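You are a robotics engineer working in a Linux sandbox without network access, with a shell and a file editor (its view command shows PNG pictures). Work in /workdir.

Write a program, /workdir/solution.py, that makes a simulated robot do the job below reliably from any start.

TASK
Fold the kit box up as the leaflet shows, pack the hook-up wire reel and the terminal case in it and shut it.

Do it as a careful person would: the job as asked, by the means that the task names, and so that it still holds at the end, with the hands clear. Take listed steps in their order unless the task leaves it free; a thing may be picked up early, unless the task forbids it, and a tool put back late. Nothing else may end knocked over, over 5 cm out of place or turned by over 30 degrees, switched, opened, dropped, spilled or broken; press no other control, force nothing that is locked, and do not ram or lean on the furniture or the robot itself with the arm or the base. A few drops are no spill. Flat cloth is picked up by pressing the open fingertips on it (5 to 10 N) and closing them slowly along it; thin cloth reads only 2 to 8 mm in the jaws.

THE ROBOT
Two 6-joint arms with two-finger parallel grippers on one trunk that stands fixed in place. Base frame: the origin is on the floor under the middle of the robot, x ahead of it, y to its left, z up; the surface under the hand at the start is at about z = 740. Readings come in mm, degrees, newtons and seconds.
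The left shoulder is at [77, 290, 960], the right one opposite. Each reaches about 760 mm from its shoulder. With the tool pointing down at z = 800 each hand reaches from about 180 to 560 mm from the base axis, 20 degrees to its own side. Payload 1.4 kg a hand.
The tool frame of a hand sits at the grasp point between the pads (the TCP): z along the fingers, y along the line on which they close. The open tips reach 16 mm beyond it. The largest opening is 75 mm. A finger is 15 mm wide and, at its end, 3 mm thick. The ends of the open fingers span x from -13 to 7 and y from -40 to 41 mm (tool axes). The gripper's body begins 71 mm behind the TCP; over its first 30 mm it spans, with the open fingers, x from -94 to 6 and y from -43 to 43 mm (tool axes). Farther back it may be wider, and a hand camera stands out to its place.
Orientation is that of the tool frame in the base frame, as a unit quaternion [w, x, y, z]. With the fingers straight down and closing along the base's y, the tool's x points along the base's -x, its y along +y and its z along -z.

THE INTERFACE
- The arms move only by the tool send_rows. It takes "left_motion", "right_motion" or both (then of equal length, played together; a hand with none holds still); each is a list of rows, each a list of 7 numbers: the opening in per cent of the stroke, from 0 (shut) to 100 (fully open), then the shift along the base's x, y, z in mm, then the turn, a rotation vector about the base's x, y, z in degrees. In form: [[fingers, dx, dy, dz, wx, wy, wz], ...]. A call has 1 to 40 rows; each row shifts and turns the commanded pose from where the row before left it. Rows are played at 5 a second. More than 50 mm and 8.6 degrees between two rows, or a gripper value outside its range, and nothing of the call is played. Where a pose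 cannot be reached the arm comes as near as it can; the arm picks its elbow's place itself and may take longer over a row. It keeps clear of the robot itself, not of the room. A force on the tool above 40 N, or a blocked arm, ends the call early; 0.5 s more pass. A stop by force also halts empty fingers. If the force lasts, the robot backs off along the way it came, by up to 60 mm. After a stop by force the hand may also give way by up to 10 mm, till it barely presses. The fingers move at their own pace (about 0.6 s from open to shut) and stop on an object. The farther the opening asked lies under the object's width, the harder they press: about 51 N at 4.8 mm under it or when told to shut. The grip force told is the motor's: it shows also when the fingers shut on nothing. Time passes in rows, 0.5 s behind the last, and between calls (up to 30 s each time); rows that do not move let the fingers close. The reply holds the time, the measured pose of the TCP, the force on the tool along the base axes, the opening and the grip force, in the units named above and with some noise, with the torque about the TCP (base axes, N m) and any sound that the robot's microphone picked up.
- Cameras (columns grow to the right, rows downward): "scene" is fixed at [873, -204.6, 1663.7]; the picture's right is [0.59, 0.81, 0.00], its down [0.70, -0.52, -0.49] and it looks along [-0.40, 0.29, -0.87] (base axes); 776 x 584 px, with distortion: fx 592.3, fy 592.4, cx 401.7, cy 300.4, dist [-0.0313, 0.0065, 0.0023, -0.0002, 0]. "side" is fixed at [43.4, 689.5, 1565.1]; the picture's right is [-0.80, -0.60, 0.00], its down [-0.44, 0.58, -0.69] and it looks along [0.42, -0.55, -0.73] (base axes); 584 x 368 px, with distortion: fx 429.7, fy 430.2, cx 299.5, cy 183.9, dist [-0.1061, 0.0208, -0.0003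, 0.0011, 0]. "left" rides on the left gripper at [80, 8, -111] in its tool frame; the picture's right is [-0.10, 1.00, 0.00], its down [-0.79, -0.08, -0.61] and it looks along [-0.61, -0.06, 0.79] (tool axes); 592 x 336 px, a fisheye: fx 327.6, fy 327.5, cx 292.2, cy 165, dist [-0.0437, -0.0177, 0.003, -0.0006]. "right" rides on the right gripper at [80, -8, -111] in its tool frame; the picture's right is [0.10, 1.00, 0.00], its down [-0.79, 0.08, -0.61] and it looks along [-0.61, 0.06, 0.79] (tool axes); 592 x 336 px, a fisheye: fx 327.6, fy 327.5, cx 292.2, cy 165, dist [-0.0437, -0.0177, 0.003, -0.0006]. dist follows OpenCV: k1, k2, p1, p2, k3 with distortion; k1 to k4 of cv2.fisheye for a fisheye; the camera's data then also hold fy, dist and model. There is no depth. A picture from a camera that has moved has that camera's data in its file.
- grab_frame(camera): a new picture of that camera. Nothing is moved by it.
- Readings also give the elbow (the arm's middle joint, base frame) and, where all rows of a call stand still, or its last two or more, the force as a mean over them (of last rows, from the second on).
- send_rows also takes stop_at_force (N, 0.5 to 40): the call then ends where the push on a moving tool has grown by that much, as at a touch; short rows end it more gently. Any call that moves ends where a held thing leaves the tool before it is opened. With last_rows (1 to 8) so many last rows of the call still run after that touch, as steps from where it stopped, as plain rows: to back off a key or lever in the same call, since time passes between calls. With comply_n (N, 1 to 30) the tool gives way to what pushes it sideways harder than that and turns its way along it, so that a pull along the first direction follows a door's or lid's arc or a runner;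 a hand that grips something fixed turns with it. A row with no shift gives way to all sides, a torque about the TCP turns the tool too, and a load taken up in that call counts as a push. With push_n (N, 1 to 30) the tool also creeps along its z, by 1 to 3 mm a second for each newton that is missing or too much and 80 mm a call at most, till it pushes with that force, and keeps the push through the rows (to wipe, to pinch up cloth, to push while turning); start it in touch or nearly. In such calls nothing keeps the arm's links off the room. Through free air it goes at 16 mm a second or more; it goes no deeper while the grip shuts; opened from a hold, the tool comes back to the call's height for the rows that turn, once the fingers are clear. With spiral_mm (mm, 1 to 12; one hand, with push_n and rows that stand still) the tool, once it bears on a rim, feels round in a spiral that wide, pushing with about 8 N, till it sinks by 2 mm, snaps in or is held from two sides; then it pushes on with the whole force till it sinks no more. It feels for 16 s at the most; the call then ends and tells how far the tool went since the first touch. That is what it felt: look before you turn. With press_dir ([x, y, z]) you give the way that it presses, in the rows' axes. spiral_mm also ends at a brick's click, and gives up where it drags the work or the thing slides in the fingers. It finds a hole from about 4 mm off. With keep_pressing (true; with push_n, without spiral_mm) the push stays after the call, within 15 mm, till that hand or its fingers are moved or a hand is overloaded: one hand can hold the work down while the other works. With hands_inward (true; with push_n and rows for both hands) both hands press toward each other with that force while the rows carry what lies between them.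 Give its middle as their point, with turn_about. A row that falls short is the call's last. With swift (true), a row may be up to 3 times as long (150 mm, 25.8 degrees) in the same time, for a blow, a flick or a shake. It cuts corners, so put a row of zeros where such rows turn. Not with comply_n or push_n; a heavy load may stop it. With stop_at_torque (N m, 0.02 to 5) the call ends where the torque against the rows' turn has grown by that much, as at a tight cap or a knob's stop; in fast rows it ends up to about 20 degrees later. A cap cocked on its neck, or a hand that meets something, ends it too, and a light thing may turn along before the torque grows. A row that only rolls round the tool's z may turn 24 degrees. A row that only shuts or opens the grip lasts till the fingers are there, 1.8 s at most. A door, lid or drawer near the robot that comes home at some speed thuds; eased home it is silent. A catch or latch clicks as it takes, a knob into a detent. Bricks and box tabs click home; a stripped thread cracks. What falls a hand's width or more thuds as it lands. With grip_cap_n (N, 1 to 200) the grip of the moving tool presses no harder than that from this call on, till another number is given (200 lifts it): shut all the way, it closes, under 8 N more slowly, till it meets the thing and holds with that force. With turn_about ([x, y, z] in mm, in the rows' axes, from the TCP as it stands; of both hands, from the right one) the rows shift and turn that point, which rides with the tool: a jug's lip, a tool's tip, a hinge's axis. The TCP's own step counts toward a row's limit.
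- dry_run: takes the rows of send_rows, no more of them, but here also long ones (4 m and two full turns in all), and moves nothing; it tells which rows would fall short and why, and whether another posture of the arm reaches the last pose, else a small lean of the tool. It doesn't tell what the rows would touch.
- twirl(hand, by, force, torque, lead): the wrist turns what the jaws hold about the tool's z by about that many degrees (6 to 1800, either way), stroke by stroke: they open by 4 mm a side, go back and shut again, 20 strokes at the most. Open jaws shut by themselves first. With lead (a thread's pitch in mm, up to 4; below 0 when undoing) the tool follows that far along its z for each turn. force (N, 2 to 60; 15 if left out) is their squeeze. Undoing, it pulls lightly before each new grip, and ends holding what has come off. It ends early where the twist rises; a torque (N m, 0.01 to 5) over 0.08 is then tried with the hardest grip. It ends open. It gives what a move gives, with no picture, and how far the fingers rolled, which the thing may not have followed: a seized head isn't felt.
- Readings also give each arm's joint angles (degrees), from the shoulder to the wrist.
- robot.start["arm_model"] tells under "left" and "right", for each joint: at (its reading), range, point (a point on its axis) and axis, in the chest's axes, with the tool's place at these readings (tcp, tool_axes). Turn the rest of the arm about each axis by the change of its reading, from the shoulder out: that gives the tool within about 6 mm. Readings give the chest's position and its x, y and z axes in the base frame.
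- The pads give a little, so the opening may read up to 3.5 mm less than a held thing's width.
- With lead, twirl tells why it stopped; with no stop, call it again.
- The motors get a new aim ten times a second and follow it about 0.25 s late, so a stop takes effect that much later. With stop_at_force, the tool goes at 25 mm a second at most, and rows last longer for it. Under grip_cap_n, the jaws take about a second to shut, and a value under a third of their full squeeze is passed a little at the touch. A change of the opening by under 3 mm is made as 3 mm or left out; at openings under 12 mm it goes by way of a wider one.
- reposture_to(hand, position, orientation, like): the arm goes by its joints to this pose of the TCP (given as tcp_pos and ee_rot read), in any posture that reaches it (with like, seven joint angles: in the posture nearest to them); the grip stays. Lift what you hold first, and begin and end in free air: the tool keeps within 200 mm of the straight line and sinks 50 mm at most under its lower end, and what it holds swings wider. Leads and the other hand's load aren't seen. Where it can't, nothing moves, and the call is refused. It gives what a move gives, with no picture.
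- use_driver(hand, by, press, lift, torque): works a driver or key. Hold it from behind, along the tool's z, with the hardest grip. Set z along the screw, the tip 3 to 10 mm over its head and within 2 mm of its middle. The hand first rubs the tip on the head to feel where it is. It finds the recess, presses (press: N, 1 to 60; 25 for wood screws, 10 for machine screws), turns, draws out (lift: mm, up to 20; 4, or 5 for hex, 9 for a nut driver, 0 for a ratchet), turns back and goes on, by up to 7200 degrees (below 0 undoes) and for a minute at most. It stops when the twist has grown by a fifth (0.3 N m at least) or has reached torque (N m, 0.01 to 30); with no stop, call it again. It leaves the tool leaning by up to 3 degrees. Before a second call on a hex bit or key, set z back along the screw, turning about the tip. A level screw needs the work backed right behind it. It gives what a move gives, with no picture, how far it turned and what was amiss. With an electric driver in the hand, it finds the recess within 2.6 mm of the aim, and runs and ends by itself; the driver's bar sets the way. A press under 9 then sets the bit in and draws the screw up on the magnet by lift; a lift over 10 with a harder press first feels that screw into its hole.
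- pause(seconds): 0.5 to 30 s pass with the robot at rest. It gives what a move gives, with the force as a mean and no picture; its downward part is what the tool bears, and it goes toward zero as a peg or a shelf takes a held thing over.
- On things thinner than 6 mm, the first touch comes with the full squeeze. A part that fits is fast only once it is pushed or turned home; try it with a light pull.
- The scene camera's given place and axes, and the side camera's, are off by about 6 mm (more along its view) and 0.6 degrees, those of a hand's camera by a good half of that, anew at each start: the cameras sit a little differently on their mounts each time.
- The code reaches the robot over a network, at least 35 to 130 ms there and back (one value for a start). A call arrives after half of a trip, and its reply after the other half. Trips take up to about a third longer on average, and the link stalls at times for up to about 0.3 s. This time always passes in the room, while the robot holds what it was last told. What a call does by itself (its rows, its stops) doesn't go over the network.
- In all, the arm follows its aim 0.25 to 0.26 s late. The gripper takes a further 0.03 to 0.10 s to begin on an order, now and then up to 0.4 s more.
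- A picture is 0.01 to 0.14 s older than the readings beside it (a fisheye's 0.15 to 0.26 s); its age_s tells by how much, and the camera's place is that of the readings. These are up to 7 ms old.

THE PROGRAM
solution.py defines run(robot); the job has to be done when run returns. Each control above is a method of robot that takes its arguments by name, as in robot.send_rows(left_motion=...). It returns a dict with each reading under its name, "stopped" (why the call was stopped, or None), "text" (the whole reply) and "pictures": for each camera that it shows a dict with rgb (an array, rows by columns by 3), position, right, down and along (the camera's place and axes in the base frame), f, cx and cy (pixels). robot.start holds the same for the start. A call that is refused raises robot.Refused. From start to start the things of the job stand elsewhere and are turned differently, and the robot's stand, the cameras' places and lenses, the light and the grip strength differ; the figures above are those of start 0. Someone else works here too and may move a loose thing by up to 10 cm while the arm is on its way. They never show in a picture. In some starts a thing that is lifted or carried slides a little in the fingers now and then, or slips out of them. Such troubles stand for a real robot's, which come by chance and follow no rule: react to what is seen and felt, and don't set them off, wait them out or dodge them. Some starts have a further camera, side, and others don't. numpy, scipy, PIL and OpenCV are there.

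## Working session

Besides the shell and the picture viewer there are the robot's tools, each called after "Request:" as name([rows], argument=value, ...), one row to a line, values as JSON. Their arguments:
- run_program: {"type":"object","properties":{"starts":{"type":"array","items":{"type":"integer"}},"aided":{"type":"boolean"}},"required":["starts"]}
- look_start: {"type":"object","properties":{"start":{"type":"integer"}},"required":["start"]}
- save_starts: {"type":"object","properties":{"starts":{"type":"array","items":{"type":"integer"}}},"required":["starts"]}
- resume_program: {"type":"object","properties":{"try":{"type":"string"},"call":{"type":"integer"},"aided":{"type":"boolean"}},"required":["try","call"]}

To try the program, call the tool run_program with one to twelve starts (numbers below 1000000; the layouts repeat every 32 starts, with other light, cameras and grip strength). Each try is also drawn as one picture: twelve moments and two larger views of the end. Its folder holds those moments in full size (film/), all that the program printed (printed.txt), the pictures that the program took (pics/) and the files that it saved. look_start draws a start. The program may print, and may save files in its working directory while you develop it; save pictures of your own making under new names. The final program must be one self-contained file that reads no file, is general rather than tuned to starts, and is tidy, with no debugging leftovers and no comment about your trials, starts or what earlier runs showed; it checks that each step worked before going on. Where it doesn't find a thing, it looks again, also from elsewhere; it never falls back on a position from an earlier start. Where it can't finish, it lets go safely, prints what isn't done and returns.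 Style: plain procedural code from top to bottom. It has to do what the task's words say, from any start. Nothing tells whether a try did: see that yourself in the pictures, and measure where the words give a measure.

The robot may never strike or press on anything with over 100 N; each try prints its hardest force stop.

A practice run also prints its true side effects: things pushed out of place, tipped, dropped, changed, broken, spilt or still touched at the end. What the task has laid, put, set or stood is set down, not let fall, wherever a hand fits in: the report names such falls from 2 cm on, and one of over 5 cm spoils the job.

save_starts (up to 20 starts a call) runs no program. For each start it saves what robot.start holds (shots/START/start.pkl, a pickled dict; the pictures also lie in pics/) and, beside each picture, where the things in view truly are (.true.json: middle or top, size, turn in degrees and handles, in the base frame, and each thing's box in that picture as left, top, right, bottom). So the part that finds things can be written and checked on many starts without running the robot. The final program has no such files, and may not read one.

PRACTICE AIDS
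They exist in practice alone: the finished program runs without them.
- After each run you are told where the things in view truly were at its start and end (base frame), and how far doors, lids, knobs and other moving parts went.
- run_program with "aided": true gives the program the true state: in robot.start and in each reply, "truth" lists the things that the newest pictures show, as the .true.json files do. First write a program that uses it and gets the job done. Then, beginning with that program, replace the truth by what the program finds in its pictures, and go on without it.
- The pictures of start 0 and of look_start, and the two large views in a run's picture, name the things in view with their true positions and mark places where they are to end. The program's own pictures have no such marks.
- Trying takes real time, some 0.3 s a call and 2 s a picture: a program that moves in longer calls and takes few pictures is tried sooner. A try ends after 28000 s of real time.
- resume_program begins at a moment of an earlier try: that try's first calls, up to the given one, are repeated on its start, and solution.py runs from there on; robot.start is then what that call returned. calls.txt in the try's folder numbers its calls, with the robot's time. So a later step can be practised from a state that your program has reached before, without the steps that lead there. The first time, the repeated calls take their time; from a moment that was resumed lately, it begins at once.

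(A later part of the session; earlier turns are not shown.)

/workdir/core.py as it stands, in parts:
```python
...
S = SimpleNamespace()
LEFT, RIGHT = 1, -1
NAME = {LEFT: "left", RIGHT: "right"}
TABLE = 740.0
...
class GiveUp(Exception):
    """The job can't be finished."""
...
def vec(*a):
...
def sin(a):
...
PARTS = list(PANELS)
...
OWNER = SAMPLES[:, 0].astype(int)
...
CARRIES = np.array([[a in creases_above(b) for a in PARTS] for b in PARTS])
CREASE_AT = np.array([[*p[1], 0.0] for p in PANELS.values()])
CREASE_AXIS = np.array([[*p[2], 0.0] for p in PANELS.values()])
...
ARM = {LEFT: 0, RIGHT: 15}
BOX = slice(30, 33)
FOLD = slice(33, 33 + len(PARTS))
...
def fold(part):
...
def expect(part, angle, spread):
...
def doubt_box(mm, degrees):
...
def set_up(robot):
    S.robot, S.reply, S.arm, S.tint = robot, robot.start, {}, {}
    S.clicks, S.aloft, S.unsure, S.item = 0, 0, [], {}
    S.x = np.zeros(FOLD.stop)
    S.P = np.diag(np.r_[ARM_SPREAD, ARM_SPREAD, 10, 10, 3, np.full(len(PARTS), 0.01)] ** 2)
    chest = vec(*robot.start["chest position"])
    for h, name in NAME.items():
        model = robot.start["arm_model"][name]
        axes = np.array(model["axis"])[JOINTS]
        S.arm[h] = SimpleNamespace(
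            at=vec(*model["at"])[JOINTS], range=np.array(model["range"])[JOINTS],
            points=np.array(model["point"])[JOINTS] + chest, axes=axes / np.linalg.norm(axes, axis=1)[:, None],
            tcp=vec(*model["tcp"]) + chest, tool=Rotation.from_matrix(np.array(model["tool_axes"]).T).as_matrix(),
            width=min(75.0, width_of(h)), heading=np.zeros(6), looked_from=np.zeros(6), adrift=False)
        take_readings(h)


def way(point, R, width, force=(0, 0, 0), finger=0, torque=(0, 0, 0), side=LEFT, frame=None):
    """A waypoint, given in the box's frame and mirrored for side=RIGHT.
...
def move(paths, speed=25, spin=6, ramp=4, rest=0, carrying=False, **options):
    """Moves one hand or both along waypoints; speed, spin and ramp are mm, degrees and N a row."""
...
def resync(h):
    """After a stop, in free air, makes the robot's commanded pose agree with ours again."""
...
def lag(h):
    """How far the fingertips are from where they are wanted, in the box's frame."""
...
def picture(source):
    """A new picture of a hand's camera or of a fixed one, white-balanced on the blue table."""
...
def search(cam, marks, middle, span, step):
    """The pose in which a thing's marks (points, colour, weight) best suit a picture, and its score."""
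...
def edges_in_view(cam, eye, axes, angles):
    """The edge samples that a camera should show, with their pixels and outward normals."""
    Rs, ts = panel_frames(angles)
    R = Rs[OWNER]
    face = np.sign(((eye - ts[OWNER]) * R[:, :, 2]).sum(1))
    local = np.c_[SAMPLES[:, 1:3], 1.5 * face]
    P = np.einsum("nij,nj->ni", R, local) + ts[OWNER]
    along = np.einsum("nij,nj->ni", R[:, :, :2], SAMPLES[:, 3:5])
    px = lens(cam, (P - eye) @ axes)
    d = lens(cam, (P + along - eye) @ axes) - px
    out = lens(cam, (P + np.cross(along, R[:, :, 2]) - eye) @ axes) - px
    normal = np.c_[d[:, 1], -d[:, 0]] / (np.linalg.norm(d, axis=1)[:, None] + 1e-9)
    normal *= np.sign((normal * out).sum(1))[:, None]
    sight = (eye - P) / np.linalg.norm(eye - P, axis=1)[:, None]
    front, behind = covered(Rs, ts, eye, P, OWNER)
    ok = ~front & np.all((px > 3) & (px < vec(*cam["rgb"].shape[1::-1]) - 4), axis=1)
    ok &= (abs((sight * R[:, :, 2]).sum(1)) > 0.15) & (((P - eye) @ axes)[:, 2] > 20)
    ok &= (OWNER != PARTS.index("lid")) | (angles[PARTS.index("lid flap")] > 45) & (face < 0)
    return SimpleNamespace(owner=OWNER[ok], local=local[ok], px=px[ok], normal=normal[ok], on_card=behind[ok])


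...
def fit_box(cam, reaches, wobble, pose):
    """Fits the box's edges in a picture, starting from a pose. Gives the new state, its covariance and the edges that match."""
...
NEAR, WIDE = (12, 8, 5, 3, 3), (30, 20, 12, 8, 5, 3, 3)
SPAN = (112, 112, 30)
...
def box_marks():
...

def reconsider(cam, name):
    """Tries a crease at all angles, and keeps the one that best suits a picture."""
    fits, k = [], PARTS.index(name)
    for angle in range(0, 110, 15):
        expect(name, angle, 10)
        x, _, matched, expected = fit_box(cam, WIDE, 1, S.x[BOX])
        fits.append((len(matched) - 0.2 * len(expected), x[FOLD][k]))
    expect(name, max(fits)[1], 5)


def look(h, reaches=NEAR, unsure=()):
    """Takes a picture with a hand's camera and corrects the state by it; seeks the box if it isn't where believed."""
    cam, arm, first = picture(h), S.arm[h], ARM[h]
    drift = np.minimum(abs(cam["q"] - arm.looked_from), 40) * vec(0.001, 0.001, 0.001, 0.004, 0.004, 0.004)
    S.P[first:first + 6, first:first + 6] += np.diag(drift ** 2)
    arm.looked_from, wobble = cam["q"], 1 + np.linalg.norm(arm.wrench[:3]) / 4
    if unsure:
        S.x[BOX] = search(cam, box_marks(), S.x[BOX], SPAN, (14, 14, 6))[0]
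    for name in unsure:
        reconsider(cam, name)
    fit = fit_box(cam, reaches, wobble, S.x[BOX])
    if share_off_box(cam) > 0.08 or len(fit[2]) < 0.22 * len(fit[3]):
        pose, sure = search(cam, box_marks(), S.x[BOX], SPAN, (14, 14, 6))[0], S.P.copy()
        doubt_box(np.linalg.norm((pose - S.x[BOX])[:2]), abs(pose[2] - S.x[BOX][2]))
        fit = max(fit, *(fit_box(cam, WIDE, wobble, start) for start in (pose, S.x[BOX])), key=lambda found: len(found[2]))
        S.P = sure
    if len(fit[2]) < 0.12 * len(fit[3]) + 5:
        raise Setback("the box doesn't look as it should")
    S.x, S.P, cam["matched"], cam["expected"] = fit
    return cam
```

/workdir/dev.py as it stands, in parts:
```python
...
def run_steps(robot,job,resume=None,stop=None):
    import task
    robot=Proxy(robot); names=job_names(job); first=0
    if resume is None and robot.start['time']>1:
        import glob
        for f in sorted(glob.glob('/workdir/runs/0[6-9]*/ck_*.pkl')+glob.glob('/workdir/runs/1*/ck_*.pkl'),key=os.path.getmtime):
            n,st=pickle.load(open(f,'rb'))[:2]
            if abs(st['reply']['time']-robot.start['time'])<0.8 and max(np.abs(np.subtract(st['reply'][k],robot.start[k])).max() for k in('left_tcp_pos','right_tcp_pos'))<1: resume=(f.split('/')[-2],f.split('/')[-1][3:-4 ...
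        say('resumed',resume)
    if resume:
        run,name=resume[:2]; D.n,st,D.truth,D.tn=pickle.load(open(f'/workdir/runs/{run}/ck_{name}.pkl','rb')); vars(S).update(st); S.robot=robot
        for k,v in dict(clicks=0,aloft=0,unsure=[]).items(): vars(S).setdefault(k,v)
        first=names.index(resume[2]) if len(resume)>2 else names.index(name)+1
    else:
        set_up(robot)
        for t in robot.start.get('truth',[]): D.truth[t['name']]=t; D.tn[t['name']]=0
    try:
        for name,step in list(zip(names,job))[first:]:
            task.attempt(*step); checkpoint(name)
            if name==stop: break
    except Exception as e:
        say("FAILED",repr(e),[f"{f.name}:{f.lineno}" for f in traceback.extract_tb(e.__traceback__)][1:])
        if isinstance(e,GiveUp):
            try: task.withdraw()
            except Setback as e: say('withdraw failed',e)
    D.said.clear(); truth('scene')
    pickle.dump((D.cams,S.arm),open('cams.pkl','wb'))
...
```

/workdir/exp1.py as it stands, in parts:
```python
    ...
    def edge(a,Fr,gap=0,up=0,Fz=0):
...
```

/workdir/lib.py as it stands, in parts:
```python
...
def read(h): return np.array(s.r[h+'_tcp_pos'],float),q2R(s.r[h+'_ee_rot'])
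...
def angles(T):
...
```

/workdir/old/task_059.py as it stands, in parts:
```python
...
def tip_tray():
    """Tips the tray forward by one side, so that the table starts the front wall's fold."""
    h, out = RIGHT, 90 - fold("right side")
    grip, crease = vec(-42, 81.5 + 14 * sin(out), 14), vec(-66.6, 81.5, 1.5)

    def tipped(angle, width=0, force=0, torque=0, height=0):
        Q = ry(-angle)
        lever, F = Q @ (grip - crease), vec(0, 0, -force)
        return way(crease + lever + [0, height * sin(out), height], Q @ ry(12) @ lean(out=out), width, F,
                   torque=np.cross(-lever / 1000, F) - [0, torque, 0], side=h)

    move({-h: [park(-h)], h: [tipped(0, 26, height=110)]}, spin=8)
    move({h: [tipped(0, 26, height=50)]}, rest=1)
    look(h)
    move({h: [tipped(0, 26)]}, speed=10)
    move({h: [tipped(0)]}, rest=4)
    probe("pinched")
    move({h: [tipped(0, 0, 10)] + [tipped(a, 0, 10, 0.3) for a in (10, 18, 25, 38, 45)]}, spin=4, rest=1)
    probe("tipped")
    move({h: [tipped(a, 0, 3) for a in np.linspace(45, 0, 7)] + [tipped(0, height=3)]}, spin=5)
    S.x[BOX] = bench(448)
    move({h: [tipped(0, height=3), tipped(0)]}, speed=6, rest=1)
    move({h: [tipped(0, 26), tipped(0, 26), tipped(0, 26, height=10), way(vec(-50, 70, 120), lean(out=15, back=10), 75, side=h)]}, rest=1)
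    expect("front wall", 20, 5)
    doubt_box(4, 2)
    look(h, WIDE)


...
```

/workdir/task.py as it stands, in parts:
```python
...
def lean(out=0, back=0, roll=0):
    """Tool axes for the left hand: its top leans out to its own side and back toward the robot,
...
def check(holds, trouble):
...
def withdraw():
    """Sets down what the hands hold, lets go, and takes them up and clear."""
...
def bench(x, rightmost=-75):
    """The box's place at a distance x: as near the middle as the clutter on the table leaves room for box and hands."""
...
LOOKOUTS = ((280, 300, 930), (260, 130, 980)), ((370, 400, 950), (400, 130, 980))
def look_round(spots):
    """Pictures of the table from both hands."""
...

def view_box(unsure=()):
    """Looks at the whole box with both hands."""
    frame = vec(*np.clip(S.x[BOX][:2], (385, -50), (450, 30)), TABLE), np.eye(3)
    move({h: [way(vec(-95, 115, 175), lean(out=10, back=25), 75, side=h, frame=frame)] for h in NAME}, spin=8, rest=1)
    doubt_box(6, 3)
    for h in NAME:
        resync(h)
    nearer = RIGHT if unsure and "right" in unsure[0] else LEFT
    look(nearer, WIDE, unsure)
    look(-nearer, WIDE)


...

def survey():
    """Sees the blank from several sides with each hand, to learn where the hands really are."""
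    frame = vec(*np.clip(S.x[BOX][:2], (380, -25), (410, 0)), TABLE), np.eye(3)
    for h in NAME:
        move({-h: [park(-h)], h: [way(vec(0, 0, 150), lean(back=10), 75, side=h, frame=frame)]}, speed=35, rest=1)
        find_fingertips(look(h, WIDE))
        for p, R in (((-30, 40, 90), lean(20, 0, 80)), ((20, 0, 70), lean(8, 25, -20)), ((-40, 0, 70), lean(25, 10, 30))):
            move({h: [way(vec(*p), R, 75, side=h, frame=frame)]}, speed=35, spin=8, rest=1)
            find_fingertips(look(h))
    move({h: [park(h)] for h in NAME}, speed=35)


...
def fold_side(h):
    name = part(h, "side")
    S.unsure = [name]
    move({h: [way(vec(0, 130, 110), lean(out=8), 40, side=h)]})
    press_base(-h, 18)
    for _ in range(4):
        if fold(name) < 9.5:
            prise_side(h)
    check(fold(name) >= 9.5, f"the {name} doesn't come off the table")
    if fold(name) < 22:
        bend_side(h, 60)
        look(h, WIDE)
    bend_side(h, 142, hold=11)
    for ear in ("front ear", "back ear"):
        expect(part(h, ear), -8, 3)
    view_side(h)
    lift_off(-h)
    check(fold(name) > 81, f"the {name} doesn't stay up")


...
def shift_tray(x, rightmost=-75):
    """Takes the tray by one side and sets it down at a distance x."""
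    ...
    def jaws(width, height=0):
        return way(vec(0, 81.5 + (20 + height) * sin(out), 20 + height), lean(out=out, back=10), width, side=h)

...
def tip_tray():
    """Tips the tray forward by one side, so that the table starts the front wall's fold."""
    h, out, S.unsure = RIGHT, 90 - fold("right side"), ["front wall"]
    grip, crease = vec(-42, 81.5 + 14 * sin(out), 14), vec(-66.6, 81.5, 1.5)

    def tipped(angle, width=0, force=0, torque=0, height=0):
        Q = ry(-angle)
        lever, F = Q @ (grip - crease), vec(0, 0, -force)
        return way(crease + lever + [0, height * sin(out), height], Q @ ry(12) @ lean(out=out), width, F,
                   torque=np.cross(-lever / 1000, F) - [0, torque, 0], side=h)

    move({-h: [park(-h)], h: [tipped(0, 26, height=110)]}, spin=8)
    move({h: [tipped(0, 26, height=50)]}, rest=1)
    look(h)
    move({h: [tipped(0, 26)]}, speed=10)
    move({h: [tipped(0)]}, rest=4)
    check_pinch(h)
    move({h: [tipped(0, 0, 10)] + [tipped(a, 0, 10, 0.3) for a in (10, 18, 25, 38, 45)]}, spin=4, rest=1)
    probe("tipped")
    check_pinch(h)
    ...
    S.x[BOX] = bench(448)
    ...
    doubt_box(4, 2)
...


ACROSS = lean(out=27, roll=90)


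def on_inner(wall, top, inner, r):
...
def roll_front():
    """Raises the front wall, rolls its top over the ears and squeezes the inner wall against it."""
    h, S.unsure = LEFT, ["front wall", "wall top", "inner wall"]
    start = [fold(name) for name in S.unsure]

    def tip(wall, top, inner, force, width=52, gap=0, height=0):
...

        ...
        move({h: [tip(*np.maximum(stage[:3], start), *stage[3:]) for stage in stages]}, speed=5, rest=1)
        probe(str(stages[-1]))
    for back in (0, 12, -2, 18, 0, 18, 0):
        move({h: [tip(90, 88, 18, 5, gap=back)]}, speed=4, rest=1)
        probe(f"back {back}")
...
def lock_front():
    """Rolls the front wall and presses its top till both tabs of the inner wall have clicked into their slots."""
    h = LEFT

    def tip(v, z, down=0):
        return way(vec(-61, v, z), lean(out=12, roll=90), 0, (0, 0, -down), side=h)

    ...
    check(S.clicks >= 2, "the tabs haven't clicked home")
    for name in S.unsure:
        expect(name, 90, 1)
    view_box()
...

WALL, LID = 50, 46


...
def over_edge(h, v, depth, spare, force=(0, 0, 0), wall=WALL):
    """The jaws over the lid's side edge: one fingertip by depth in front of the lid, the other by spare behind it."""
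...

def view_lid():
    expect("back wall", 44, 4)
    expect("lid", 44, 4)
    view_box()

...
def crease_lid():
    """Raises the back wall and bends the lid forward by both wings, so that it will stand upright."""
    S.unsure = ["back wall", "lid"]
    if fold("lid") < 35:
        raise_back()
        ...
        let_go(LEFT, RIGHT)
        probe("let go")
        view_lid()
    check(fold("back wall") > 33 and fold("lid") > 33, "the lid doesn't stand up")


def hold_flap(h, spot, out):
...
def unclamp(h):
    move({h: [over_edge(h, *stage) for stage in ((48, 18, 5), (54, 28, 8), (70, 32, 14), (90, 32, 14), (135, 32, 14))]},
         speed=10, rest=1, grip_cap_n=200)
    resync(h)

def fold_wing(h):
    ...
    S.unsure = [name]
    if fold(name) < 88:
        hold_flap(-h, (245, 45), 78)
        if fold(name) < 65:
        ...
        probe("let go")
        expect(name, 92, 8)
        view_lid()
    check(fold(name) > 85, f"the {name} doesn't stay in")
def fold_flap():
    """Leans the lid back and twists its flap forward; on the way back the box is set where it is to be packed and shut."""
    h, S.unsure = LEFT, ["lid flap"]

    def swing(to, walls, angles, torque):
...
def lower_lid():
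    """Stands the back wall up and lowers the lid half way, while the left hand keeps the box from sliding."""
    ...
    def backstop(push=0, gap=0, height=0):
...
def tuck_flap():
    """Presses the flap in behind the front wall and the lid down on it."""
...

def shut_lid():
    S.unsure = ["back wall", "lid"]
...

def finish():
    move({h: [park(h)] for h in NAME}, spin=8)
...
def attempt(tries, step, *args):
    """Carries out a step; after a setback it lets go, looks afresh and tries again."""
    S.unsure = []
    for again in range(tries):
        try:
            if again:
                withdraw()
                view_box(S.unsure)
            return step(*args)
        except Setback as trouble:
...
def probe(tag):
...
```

View /workdir/v.png

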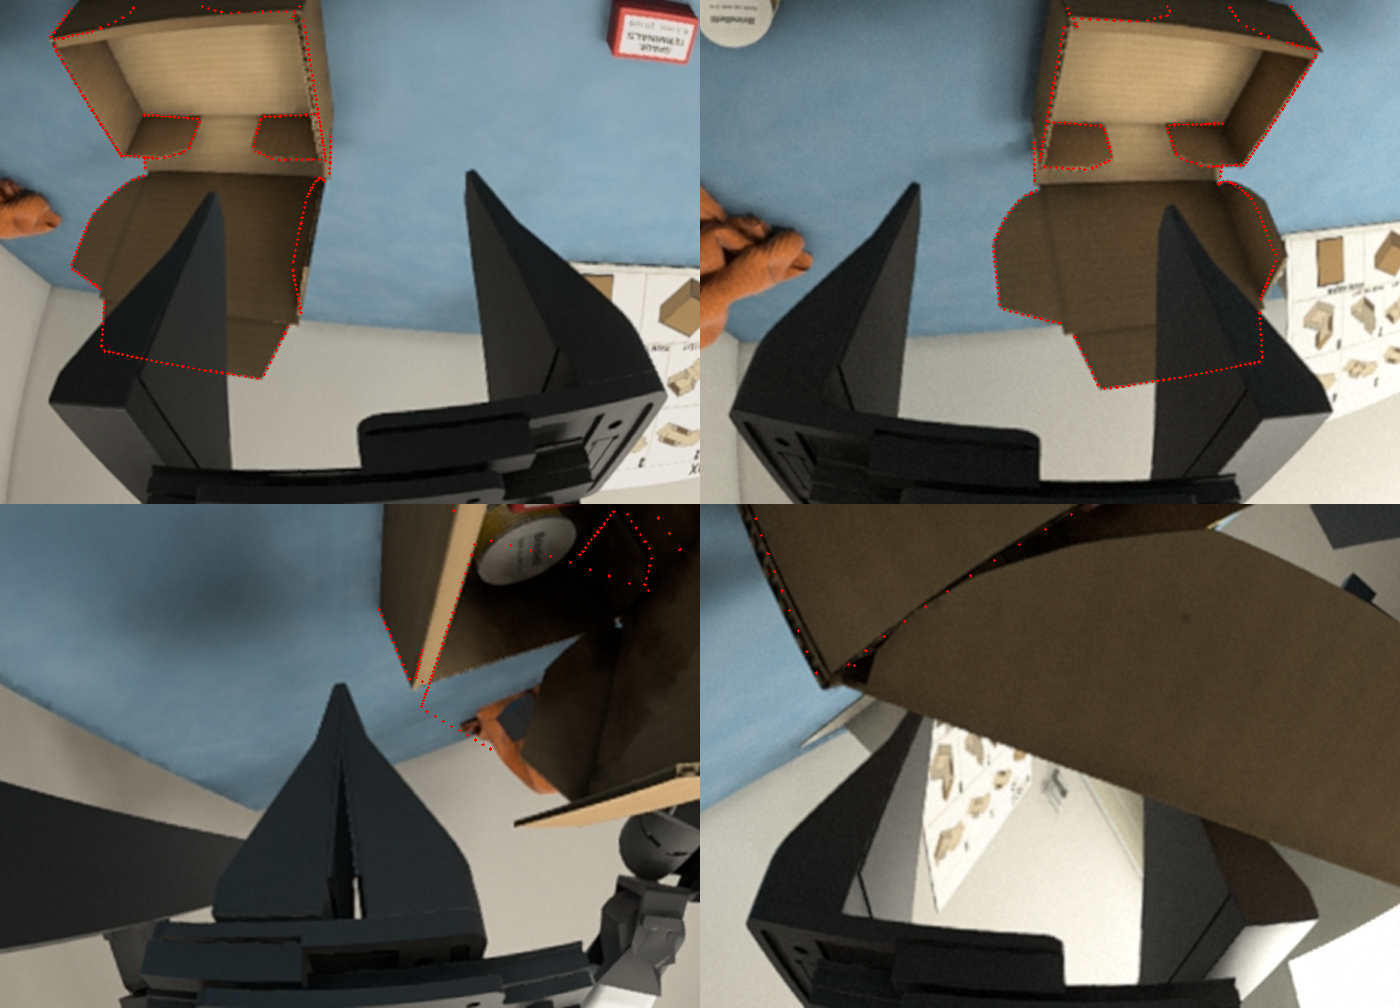

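```bash
cd /workdir; python3 - <<'E'
s=open('core.py').read()
a=s.index('def reconsider('); b=s.index('    fit = fit_box(cam, reaches, wobble')
s=s[:a]+'''def reconsider(cam, names, shapes):
    """Tries some creases at several sets of angles, and keeps the shape and place that best suit a picture."""
    fits, middle = [], S.x[BOX].copy()
    for shape in shapes:
        for name, angle in zip(names, np.atleast_1d(shape)):
            expect(name, angle, 10)
        for pose in (middle, search(cam, box_marks(), middle, SPAN, (14, 14, 6))[0]):
            S.x[BOX] = pose
            x, _, matched, expected = fit_box(cam, WIDE, 1, pose)
            fits.append((len(matched) - 0.2 * len(expected), x))
    best = max(fits, key=lambda fit: fit[0])[1]
    S.x[BOX] = best[BOX]
    for name in names:
        expect(name, best[FOLD][PARTS.index(name)], 5)


def look(h, reaches=NEAR, unsure=None, least=0.12):
    """Takes a picture with a hand's camera and corrects the state by it; seeks the box if it isn't where believed."""
    cam, arm, first = picture(h), S.arm[h], ARM[h]
    drift = np.minimum(abs(cam["q"] - arm.looked_from), 40) * vec(0.001, 0.001, 0.001, 0.004, 0.004, 0.004)
    S.P[first:first + 6, first:first + 6] += np.diag(drift ** 2)
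    arm.looked_from, wobble = cam["q"], 1 + np.linalg.norm(arm.wrench[:3]) / 4
    if unsure:
        reconsider(cam, *unsure)
'''+s[b:]
s=s.replace("if len(fit[2]) < 0.12 * len(fit[3]) + 5:","if len(fit[2]) < least * len(fit[3]) + 5:")
s=s.replace('''    ok &= (OWNER != PARTS.index("lid")) | (angles[PARTS.index("lid flap")] > 45) & (face < 0)
''','''    ok &= (OWNER != PARTS.index("lid")) | (angles[PARTS.index("lid flap")] > 45) & (face < 0)
    ok &= ~(behind & (face > 0) & (OWNER > PARTS.index("lid"))) & ~(behind & np.isin(OWNER, WINGS))
''')
s=s.replace('''CREASE_AT = ''','''WINGS = [PARTS.index(side + " lid wing") for side in NAME.values()]
CREASE_AT = ''',1)
s=s.replace('''    ok &= ~(behind & (face > 0) & (OWNER > PARTS.index("lid"))) & ~(behind & np.isin(OWNER, WINGS))''','''    ok &= ~(behind & np.isin(OWNER, WINGS))''')
s=s.replace("S.clicks, S.aloft, S.unsure, S.item = 0, 0, [], {}","S.clicks, S.aloft, S.unsure, S.item = 0, 0, None, {}")
open('core.py','w').write(s)

s=open('task.py').read()
a=s.index('def view_box('); b=s.index('def survey(')
s=s[:a]+'''def view_box(unsure=None):
    """Looks at the whole box with both hands; unsure names creases, and the angles that they may have."""
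    frame = vec(*np.clip(S.x[BOX][:2], (385, -50), (450, 30)), TABLE), np.eye(3)
    R = lean(out=10, back=25 + 0.15 * np.clip(S.x[BOX][0] - frame[0][0], -120, 80))
    move({h: [way(vec(-95, 115, 175), R, 75, side=h, frame=frame)] for h in NAME}, spin=8, rest=1)
    doubt_box(6, 3)
    for h in NAME:
        resync(h)
    first = RIGHT if unsure and ("right" in unsure[0][0]) != ("wing" in unsure[0][0]) else LEFT
    look(first, WIDE, unsure, least=0.25)
    look(-first, WIDE)


def seek_box():
    for spots in LOOKOUTS:
        pose, score = max((search(cam, box_marks(), vec(420, 0, 0), (180, 270, 60), (18, 18, 7.5)) for cam in look_round(spots)),
                          key=lambda found: found[1])
        if score > 0.4:
            S.x[BOX] = pose
            doubt_box(30, 10)
            return
    raise GiveUp("the box isn't to be seen")


def find_blank():
    seek_box()
    look(LEFT, WIDE)
    look(RIGHT, WIDE)


'''+s[b:]
s=s.replace("    S.unsure = [name]\n    move({h: [way(vec(0, 130, 110), lean(out=8)","    S.unsure = [name], range(0, 110, 15)\n    move({h: [way(vec(0, 130, 110), lean(out=8)")
s=s.replace("    S.unsure = [name]\n","    S.unsure = [name], range(0, 110, 15)\n")
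s=s.replace('''    h, out, S.unsure = RIGHT, 90 - fold("right side"), ["front wall"]
''','''    h, out = RIGHT, 90 - fold("right side")
    S.unsure = ["front wall"], (0, 10, 20, 35)
''')
s=s.replace('''    h, S.unsure = LEFT, ["front wall", "wall top", "inner wall"]
    start = [fold(name) for name in S.unsure]
''','''    h, start = LEFT, [fold(name) for name in FRONT]
''')
s=s.replace('''ACROSS = lean(out=27, roll=90)
''','''ACROSS = lean(out=27, roll=90)
FRONT = ["front wall", "wall top", "inner wall"]
''')
s=s.replace('''    h = LEFT

    def tip(v, z, down=0):''','''    h = LEFT
    S.unsure = FRONT, ((20, 0, 0), (45, 0, 0), (48, 25, 5), (48, 50, 10), (48, 50, 35), (48, 50, 60), (88, 90, 50), (90, 85, 95))

    def tip(v, z, down=0):''')
s=s.replace('''    for name in S.unsure:
        expect(name, 90, 1)''','''    for name in FRONT:
        expect(name, 90, 1)''')
s=s.replace('''    S.unsure = ["back wall", "lid"]
    if fold("lid") < 35:''','''    S.unsure = BACK, ((0, 0), (15, 0), (30, 0), (45, 0), (45, 22), (45, 45))
    if fold("lid") < 35:''')
s=s.replace('''WALL, LID = 50, 46
''','''BACK = ["back wall", "lid"]
WALL, LID = 50, 46
''')
s=s.replace('''def view_lid():
    expect("back wall", 44, 4)
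    expect("lid", 44, 4)
    view_box()''','''def view_lid(unsure=None):
    for name in BACK:
        expect(name, 45, 4)
    view_box(unsure)''')
s=s.replace('''        expect(name, 92, 8)
        view_lid()''','''        view_lid(([name], (75, 95)))''')
s=s.replace('''    h, S.unsure = LEFT, ["lid flap"]
''','''    h = LEFT
    S.unsure = ["lid flap"], (0, 22, 45, 68)
''')
s=s.replace('''    move({h: [over_edge(h, *stage) for stage in ((48, 18, 5), (54, 28, 8), (70, 32, 14), (90, 32, 14), (135, 32, 14))]},
         speed=10, rest=1, grip_cap_n=200)
''','''    """Lets the wing spring back with the fingertip on its face, where it can't catch the wing's edge."""
    move({h: [over_edge(h, v, depth, 2) for v, depth in ((54, 13), (60, 17), (68, 22), (78, 24), (92, 24))]}, speed=4)
    move({h: [over_edge(h, 135, 24, 10)]}, rest=1, grip_cap_n=200)
''')
s=s.replace('''        probe(str(stages[-1]))
    move({LEFT: [backstop(), backstop(gap=8)], RIGHT''','''        probe(str(stages[-1]))
    check(lag(RIGHT)[2] < 11, "the wings don't go into the box")
    move({LEFT: [backstop(), backstop(gap=8)], RIGHT''')
a=s.index('def shut_lid('); b=s.index('def finish(')
s=s[:a]+'''def is_shut():
    return abs(fold("back wall") + fold("lid") - 180) < 8


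def shut_lid():
    S.unsure = BACK + ["lid flap"], ((45, 46, 68), (50, 58, 68), (70, 50, 68), (85, 70, 80), (90, 90, 90))
    if is_shut():
        return
    view_box()
    if np.any(abs(S.x[BOX] - bench(408, -25)) > [20, 25, 10]):
        shift_tray(408, -25)
    lower_lid()
    tuck_flap()
    view_box(S.unsure)
    check(is_shut(), "the lid doesn't stay shut")


'''+s[b:]
s=s.replace('''    S.unsure = []
    for again in range(tries):
        try:
            if again:
                withdraw()
                view_box(S.unsure)
''','''    S.unsure = None
    for again in range(tries):
        try:
            if again:
                withdraw()
                if again > 1:
                    seek_box()
                view_box(S.unsure)
''')
s=s.replace('''        return way(vec(0, 81.5 + (20 + height) * sin(out), 20 + height), lean(out=out, back=10), width, side=h)''','''        return way(vec(-25, 81.5 + (20 + height) * sin(out), 20 + height), lean(out=out, back=18), width, side=h)''')
open('task.py','w').write(s)
E
grep -n "S.unsure" task.py; python3 t6.py 063_start5 301 302 330 331 357 358 390 391; grep -E "^\[" runs/058_start18/out.txt | tail -22 | cut -c1-220
```

```text
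375:    S.unsure = [name], range(0, 110, 15)
432:    S.unsure = [name], range(0, 110, 15)
467:    S.unsure = ["front wall"], (0, 10, 20, 35)
564:    S.unsure = FRONT, ((20, 0, 0), (45, 0, 0), (48, 25, 5), (48, 50, 10), (48, 50, 35), (48, 50, 60), (88, 90, 50), (90, 85, 95))
686:    S.unsure = BACK, ((0, 0), (15, 0), (30, 0), (45, 0), (45, 22), (45, 45))
745:    S.unsure = [name], range(0, 110, 15)
761:    S.unsure = ["lid flap"], (0, 22, 45, 68)
864:    S.unsure = BACK + ["lid flap"], ((45, 46, 68), (50, 58, 68), (70, 50, 68), (85, 70, 80), (90, 90, 90))
872:    view_box(S.unsure)
883:    S.unsure = None
890:                view_box(S.unsure)
301 139 262 bw=45~1/46.0 l=50~1/48.1 llw=92~8/78.6 rlw=-0~0/-0.2 lf=0~0/0.0 [0.6 0.2 0.4]
302 188 298 bw=45~1/46.0 l=49~1/48.1 llw=75~1/78.6 rlw=-0~0/-0.2 lf=0~0/0.0 [0.6 0.5 0.2]
330 133 257 bw=46~1/45.9 l=49~1/48.0 llw=91~1/78.6 rlw=84~2/82.1 lf=0~0/0.4 [0.5 1.2 0.1]
331 126 266 bw=46~1/45.9 l=48~1/48.0 llw=90~1/78.6 rlw=84~1/82.1 lf=0~0/0.4 [ 0.5  1.  -0.2]
357 131 208 bw=47~1/45.5 l=49~1/47.5 llw=90~1/78.6 rlw=85~1/78.1 lf=66~6/68.9 [ 0.1  1.  -0. ]
358 128 223 bw=47~1/45.5 l=50~1/47.5 llw=89~1/78.6 rlw=87~1/78.1 lf=66~6/68.9 [ 0.2  0.9 -0.3]
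390 126 205 bw=50~1/44.0 l=44~1/46.2 llw=90~1/78.6 rlw=86~1/78.2 lf=66~6/68.0 [0.8 2.7 0.9]
391 114 213 bw=50~1/44.0 l=44~1/46.2 llw=89~1/78.6 rlw=87~1/78.2 lf=66~6/68.0 [0.9 2.2 0.6]
[323]   look r 49/189 off0.01 box [405.4  -5.8  -2.9] err [11.4  3.2  1.1] rs=88~0/89.4 lfe=90~3/? rfe=91~2/? lbe=83~0/86.6 rbe=84~0/85.4 fw=90~1/89.4 wt=90~1/91.6 iw=90~1/87.5 bw=42~1/39.7 l=44~1/46.1 llw=102~1/100.7 rl
[326]   hook-up wire reel [ 297.1 -317.1  -42. ]
[328]   hook-up wire reel [ 296.2 -317.6  -42.2]
[337] packed r: tip[ -5.1 -31.7 114.7] lag[-0.1  0.3 -0.8] F[-0.2  0.4 -1.3] w67.7
[341]   terminal case [332.4 184.2   3.3]
[343]   terminal case [332.  183.8   3.3]
[352] packed l: tip[ -5.9  33.4 112.7] lag[-0.9  1.4 -2.8] F[-0.1 -1.  -0.5] w56.2
[356] (72, np.float64(44.19225142308705), 2, 0, 40) l: tip[-71.  -10.3  27.2] lag[-0.5 -0.3 -2.8] F[-2.7  1.5 -0.8] w0.0 r: tip[ 73.5 -10.8  60.1] lag[-3.7 -0.3 -2.7] F[ 0.6 -0.4  0.2] w52.6
[358] (88, np.float64(46.19225142308705), 3, 0, 46) l: tip[-70.3 -10.   27.1] lag[ 0.2 -0.  -2.9] F[-4.3  0.8 -0.1] w0.0 r: tip[ 58.3 -10.3  63.5] lag[ 1.2  0.2 -0.8] F[ 5.   0.1 -2. ] w59.0
[360] (87, 56, 2, 0.9, 54) l: tip[-69.9 -10.   27.1] lag[ 0.6 -0.  -2.9] F[-3.6  0.3  0.3] w0.0 r: tip[ 52.3 -11.2  60.3] lag[ 0.3 -0.7 -4. ] F[ 4.3 -0.6  1.5] w66.2
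[362] (85, 66, 0.5, 1.2, 56) l: tip[-69.7 -10.3  27.3] lag[ 0.8 -0.3 -2.7] F[-1.   0.5  1.9] w0.0 r: tip[ 49.1 -12.3  57.9] lag[-1.1 -1.8 -3.9] F[ 2.6 -0.2 -0.7] w66.2
[366]   look l 49/83 off0.03 box [405.   -4.7  -7.1] err [5.  4.3 0.9] rs=88~0/89.4 lfe=90~3/? rfe=92~2/? lbe=83~0/89.9 rbe=84~0/89.9 fw=90~1/89.4 wt=90~1/91.5 iw=90~1/87.6 bw=88~2/90.4 l=69~2/67.8 llw=102~1/100.7 rlw=10
[367]   look r 28/56 off0.00 box [405.8  -5.7  -7.3] err [5.8 3.3 0.7] rs=88~0/89.4 lfe=90~3/? rfe=92~2/89.6 lbe=83~0/89.9 rbe=84~0/89.9 fw=90~1/89.4 wt=90~1/91.5 iw=90~1/87.6 bw=88~2/90.4 l=69~2/67.8 llw=102~1/100.7 rlw
[369] (np.float64(76.03715966364346), np.float64(68.89635196948588), 2) l: tip[-64.7   9.   75.2] lag[-0.2  1.  -4.6] F[-1.9  0.7  0.5] w0.0 r: tip[ 51.1 -11.5  55.9] lag[-2.8 -1.  -2.4] F[ 3.8 -0.3  0.6] w58.3
[371] (90, np.float64(68.53072640960148), 3.8) l: tip[-56.4   8.6  75.7] lag[ 3.3  0.6 -0.7] F[-3.6  1.6  1.1] w0.0 r: tip[ 49.2 -11.5  56. ] lag[-4.8 -1.  -2.5] F[ 3.7 -0.8  0.9] w58.3
[373] (104, np.float64(68.53072640960148), 5.3) l: tip[-49.6   8.1  74.5] lag[4.6 0.1 0.8] F[-5.3  1.6  1.7] w0.0 r: tip[ 49.4 -11.5  56.6] lag[-4.6 -1.  -1.9] F[ 5.4 -1.4  0.9] w58.7
[375] (104, np.float64(75.53072640960148), 5.3) l: tip[-50.6   9.   58.3] lag[ 5.6  1.  -0.3] F[-3.5  0.2  1.5] w0.0 r: tip[ 45.5 -10.6  53.7] lag[-7.1 -0.1 -2.4] F[ 5.1 -0.9  2.6] w58.3
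[377] off l: tip[-82.2   9.   61.9] lag[0.6 1.  0.2] F[ 1.4 -0.1  0.9] w0.0 r: tip[ 42.  -15.5  45.4] lag[-7.9 -5.  -8.4] F[0.1 0.2 1.9] w58.3
[379] pressed l: tip[-82.4   9.   61.9] lag[0.4 1.  0.2] F[ 0.3 -0.3 -1.2] w0.0 r: tip[ 40.6 -16.7  42.6] lag[-6.8 -6.2 -7.3] F[-1.1 -1.4  6.5] w58.3
[385]   look l 22/36 off0.05 box [408.7  -6.6 -11.7] err [17.7 -2.6  0.3] rs=88~0/89.7 lfe=90~3/? rfe=92~2/89.6 lbe=90~4/89.4 rbe=90~4/89.4 fw=90~1/89.4 wt=90~1/91.5 iw=90~1/87.7 bw=88~8/? l=91~8/94.9 llw=89~3/100.7 rlw=
[386]   look r 26/49 off0.02 box [409.3  -6.8 -10.9] err [18.3 -2.8  1.1] rs=88~0/89.7 lfe=90~3/? rfe=92~2/? lbe=90~4/89.4 rbe=90~3/89.4 fw=90~1/89.4 wt=90~1/91.5 iw=90~1/87.7 bw=92~7/87.6 l=90~8/94.9 llw=89~3/100.7 rlw=
[387] end
```

```bash
cd /workdir; python3 - <<'E'
s=open('task.py').read()
s=s.replace('''    for name in BACK:
        expect(name, 45, 4)
    view_box(unsure)''','''    for name in BACK:
        expect(name, fold(name), 4)
    view_box(unsure)''')
s=s.replace('''        probe("let go")
        view_lid()
    check(fold("back wall") > 33''','''        probe("let go")
        for name in BACK:
            expect(name, 44, 4)
        view_box()
    check(fold("back wall") > 33''')
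s=s.replace('''        return
    view_box()
    if np.any(abs(S.x[BOX] - bench(408''','''        return
    view_lid()
    if np.any(abs(S.x[BOX] - bench(408''')
s=s.replace("    if fold(name) < 88:\n        hold_flap","    if fold(name) < 85:\n        hold_flap")
open('task.py','w').write(s)
E
sed -i 's/unsure=\[\]/unsure=None/' dev.py
```

```text
(no output)
```

Request:
resume_program(try="063_start5", call=273, aided=true)

```text
start 5: the program ran to its end; ended at 843 s after 178 calls; force stops 0; side effects: none; picture: runs/064_start5/film.png
truly, at the start (base frame, mm): kit box middle [433.0, 45.0, 741.0], turned -103.0 degrees; hook-up wire reel middle [353.0, -128.0, 749.0], turned -95.0 degrees; kit box inside top [434.0, 45.0, 743.0], turned -103.0 degrees; terminal case middle [318.0, 271.0, 749.0], turned -81.0 degrees; kit box right front ear middle [319.0, -37.0, 741.0], turned to -0.0 degrees (shut 90.0, open 0.0); kit box right side middle [409.0, -58.0, 741.0], turned to -0.0 degrees (shut 90.0, open 0.0); kit box front wall middle [344.0, 65.0, 741.0], turned to -0.0 degrees (shut 90.0, open 0.0); kit box wall top middle [317.0, 72.0, 741.0], turned to -0.0 degrees (shut 90.0, open 0.0); kit box right back ear middle [497.0, -78.0, 741.0], turned to 0.0 degrees (shut 90.0, open 0.0); kit box inner wall middle [291.0, 78.0, 741.0], turned to 0.0 degrees (shut 90.0, open 0.0); kit box left front ear middle [366.0, 169.0, 741.0], turned to -0.0 degrees (shut 90.0, open 0.0); kit box back wall middle [521.0, 25.0, 741.0], turned to -0.0 degrees (shut 90.0, open 0.0); kit box left side middle [456.0, 148.0, 741.0], turned to -0.0 degrees (shut 90.0, open 0.0); kit box right lid wing middle [586.0, -87.0, 741.0], turned to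 0.0 degrees (shut 90.0, open 0.0); kit box lid middle [604.0, 6.0, 741.0], turned to -0.0 degrees (shut 90.0, open 0.0); kit box left back ear middle [544.0, 128.0, 741.0], turned to 0.0 degrees (shut 90.0, open 0.0)
truly, at the end (base frame, mm): kit box middle [398.0, -22.0, 741.0], turned -94.0 degrees; hook-up wire reel middle [395.0, -52.0, 752.0], turned -79.0 degrees; kit box inside top [400.0, -22.0, 743.0], turned -94.0 degrees; terminal case middle [397.0, 10.0, 752.0], turned -93.0 degrees; kit box right side middle [393.0, -104.0, 766.0], turned to 89.7 degrees (shut 90.0, open 0.0); kit box right lid wing middle [398.0, -97.0, 768.0], turned to 97.5 degrees (shut 90.0, open 0.0); kit box left side middle [404.0, 59.0, 766.0], turned to 91.2 degrees (shut 90.0, open 0.0); kit box wall top middle [335.0, -18.0, 789.0], turned to 91.5 degrees (shut 90.0, open 0.0); kit box left lid wing middle [408.0, 54.0, 768.0], turned to 92.7 degrees (shut 90.0, open 0.0); kit box right back ear middle [458.0, -81.0, 766.0], turned to 89.4 degrees (shut 90.0, open 0.0); kit box front wall middle [332.0, -18.0, 766.0], turned to 89.4 degrees (shut 90.0, open 0.0); kit box inner wall middle [339.0, -18.0, 766.0], turned to 87.7 degrees (shut 90.0, open 0.0); kit box lid flap middle [343.0, -19.0, 763.0], turned to 84.4 degrees (shut 90.0, open 0.0); kit box lid middle [405.0, -23.0, 786.0], turned to 95.2 degrees (shut 90.0, open 0.0); orange workshop t-shirt middle [559.0, -438.0, 776.0], its own corners (two of the hem, then the upper outer ends) [[564.0, -358.0, 742.0], [582.0, -434.0, 741.0], [461.0, -455.0, 741.0], [632.0, -378.0, 743.0]], the middle of its top edge [507.0, -529.0, 742.0], 17% lying open; kit box left back ear middle [465.0, 28.0, 765.0], turned to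 89.5 degrees (shut 90.0, open 0.0)
truly, parts that move: kit box right front ear turns from 90 (shut) to 0 (open) degrees: -0 at the start, -0 to 89.6 on the way, 89.6 at the end; kit box right side turns from 90 (shut) to 0 (open) degrees: -0 at the start, -0 to 89.7 on the way, 89.7 at the end; kit box front wall turns from 90 (shut) to 0 (open) degrees: -0 at the start, -0 to 89.5 on the way, 89.4 at the end; kit box wall top turns from 90 (shut) to 0 (open) degrees: -0 at the start, -0 to 91.7 on the way, 91.5 at the end; kit box right back ear turns from 90 (shut) to 0 (open) degrees: 0 at the start, 0 to 90.8 on the way, 89.4 at the end; kit box inner wall turns from 90 (shut) to 0 (open) degrees: 0 at the start, 0 to 87.7 on the way, 87.7 at the end; kit box left front ear turns from 90 (shut) to 0 (open) degrees: -0 at the start, -0 to -0 on the way, -0 at the end; kit box back wall turns from 90 (shut) to 0 (open) degrees: -0 at the start, -0.7 to 90.5 on the way, 87.8 at the end
```

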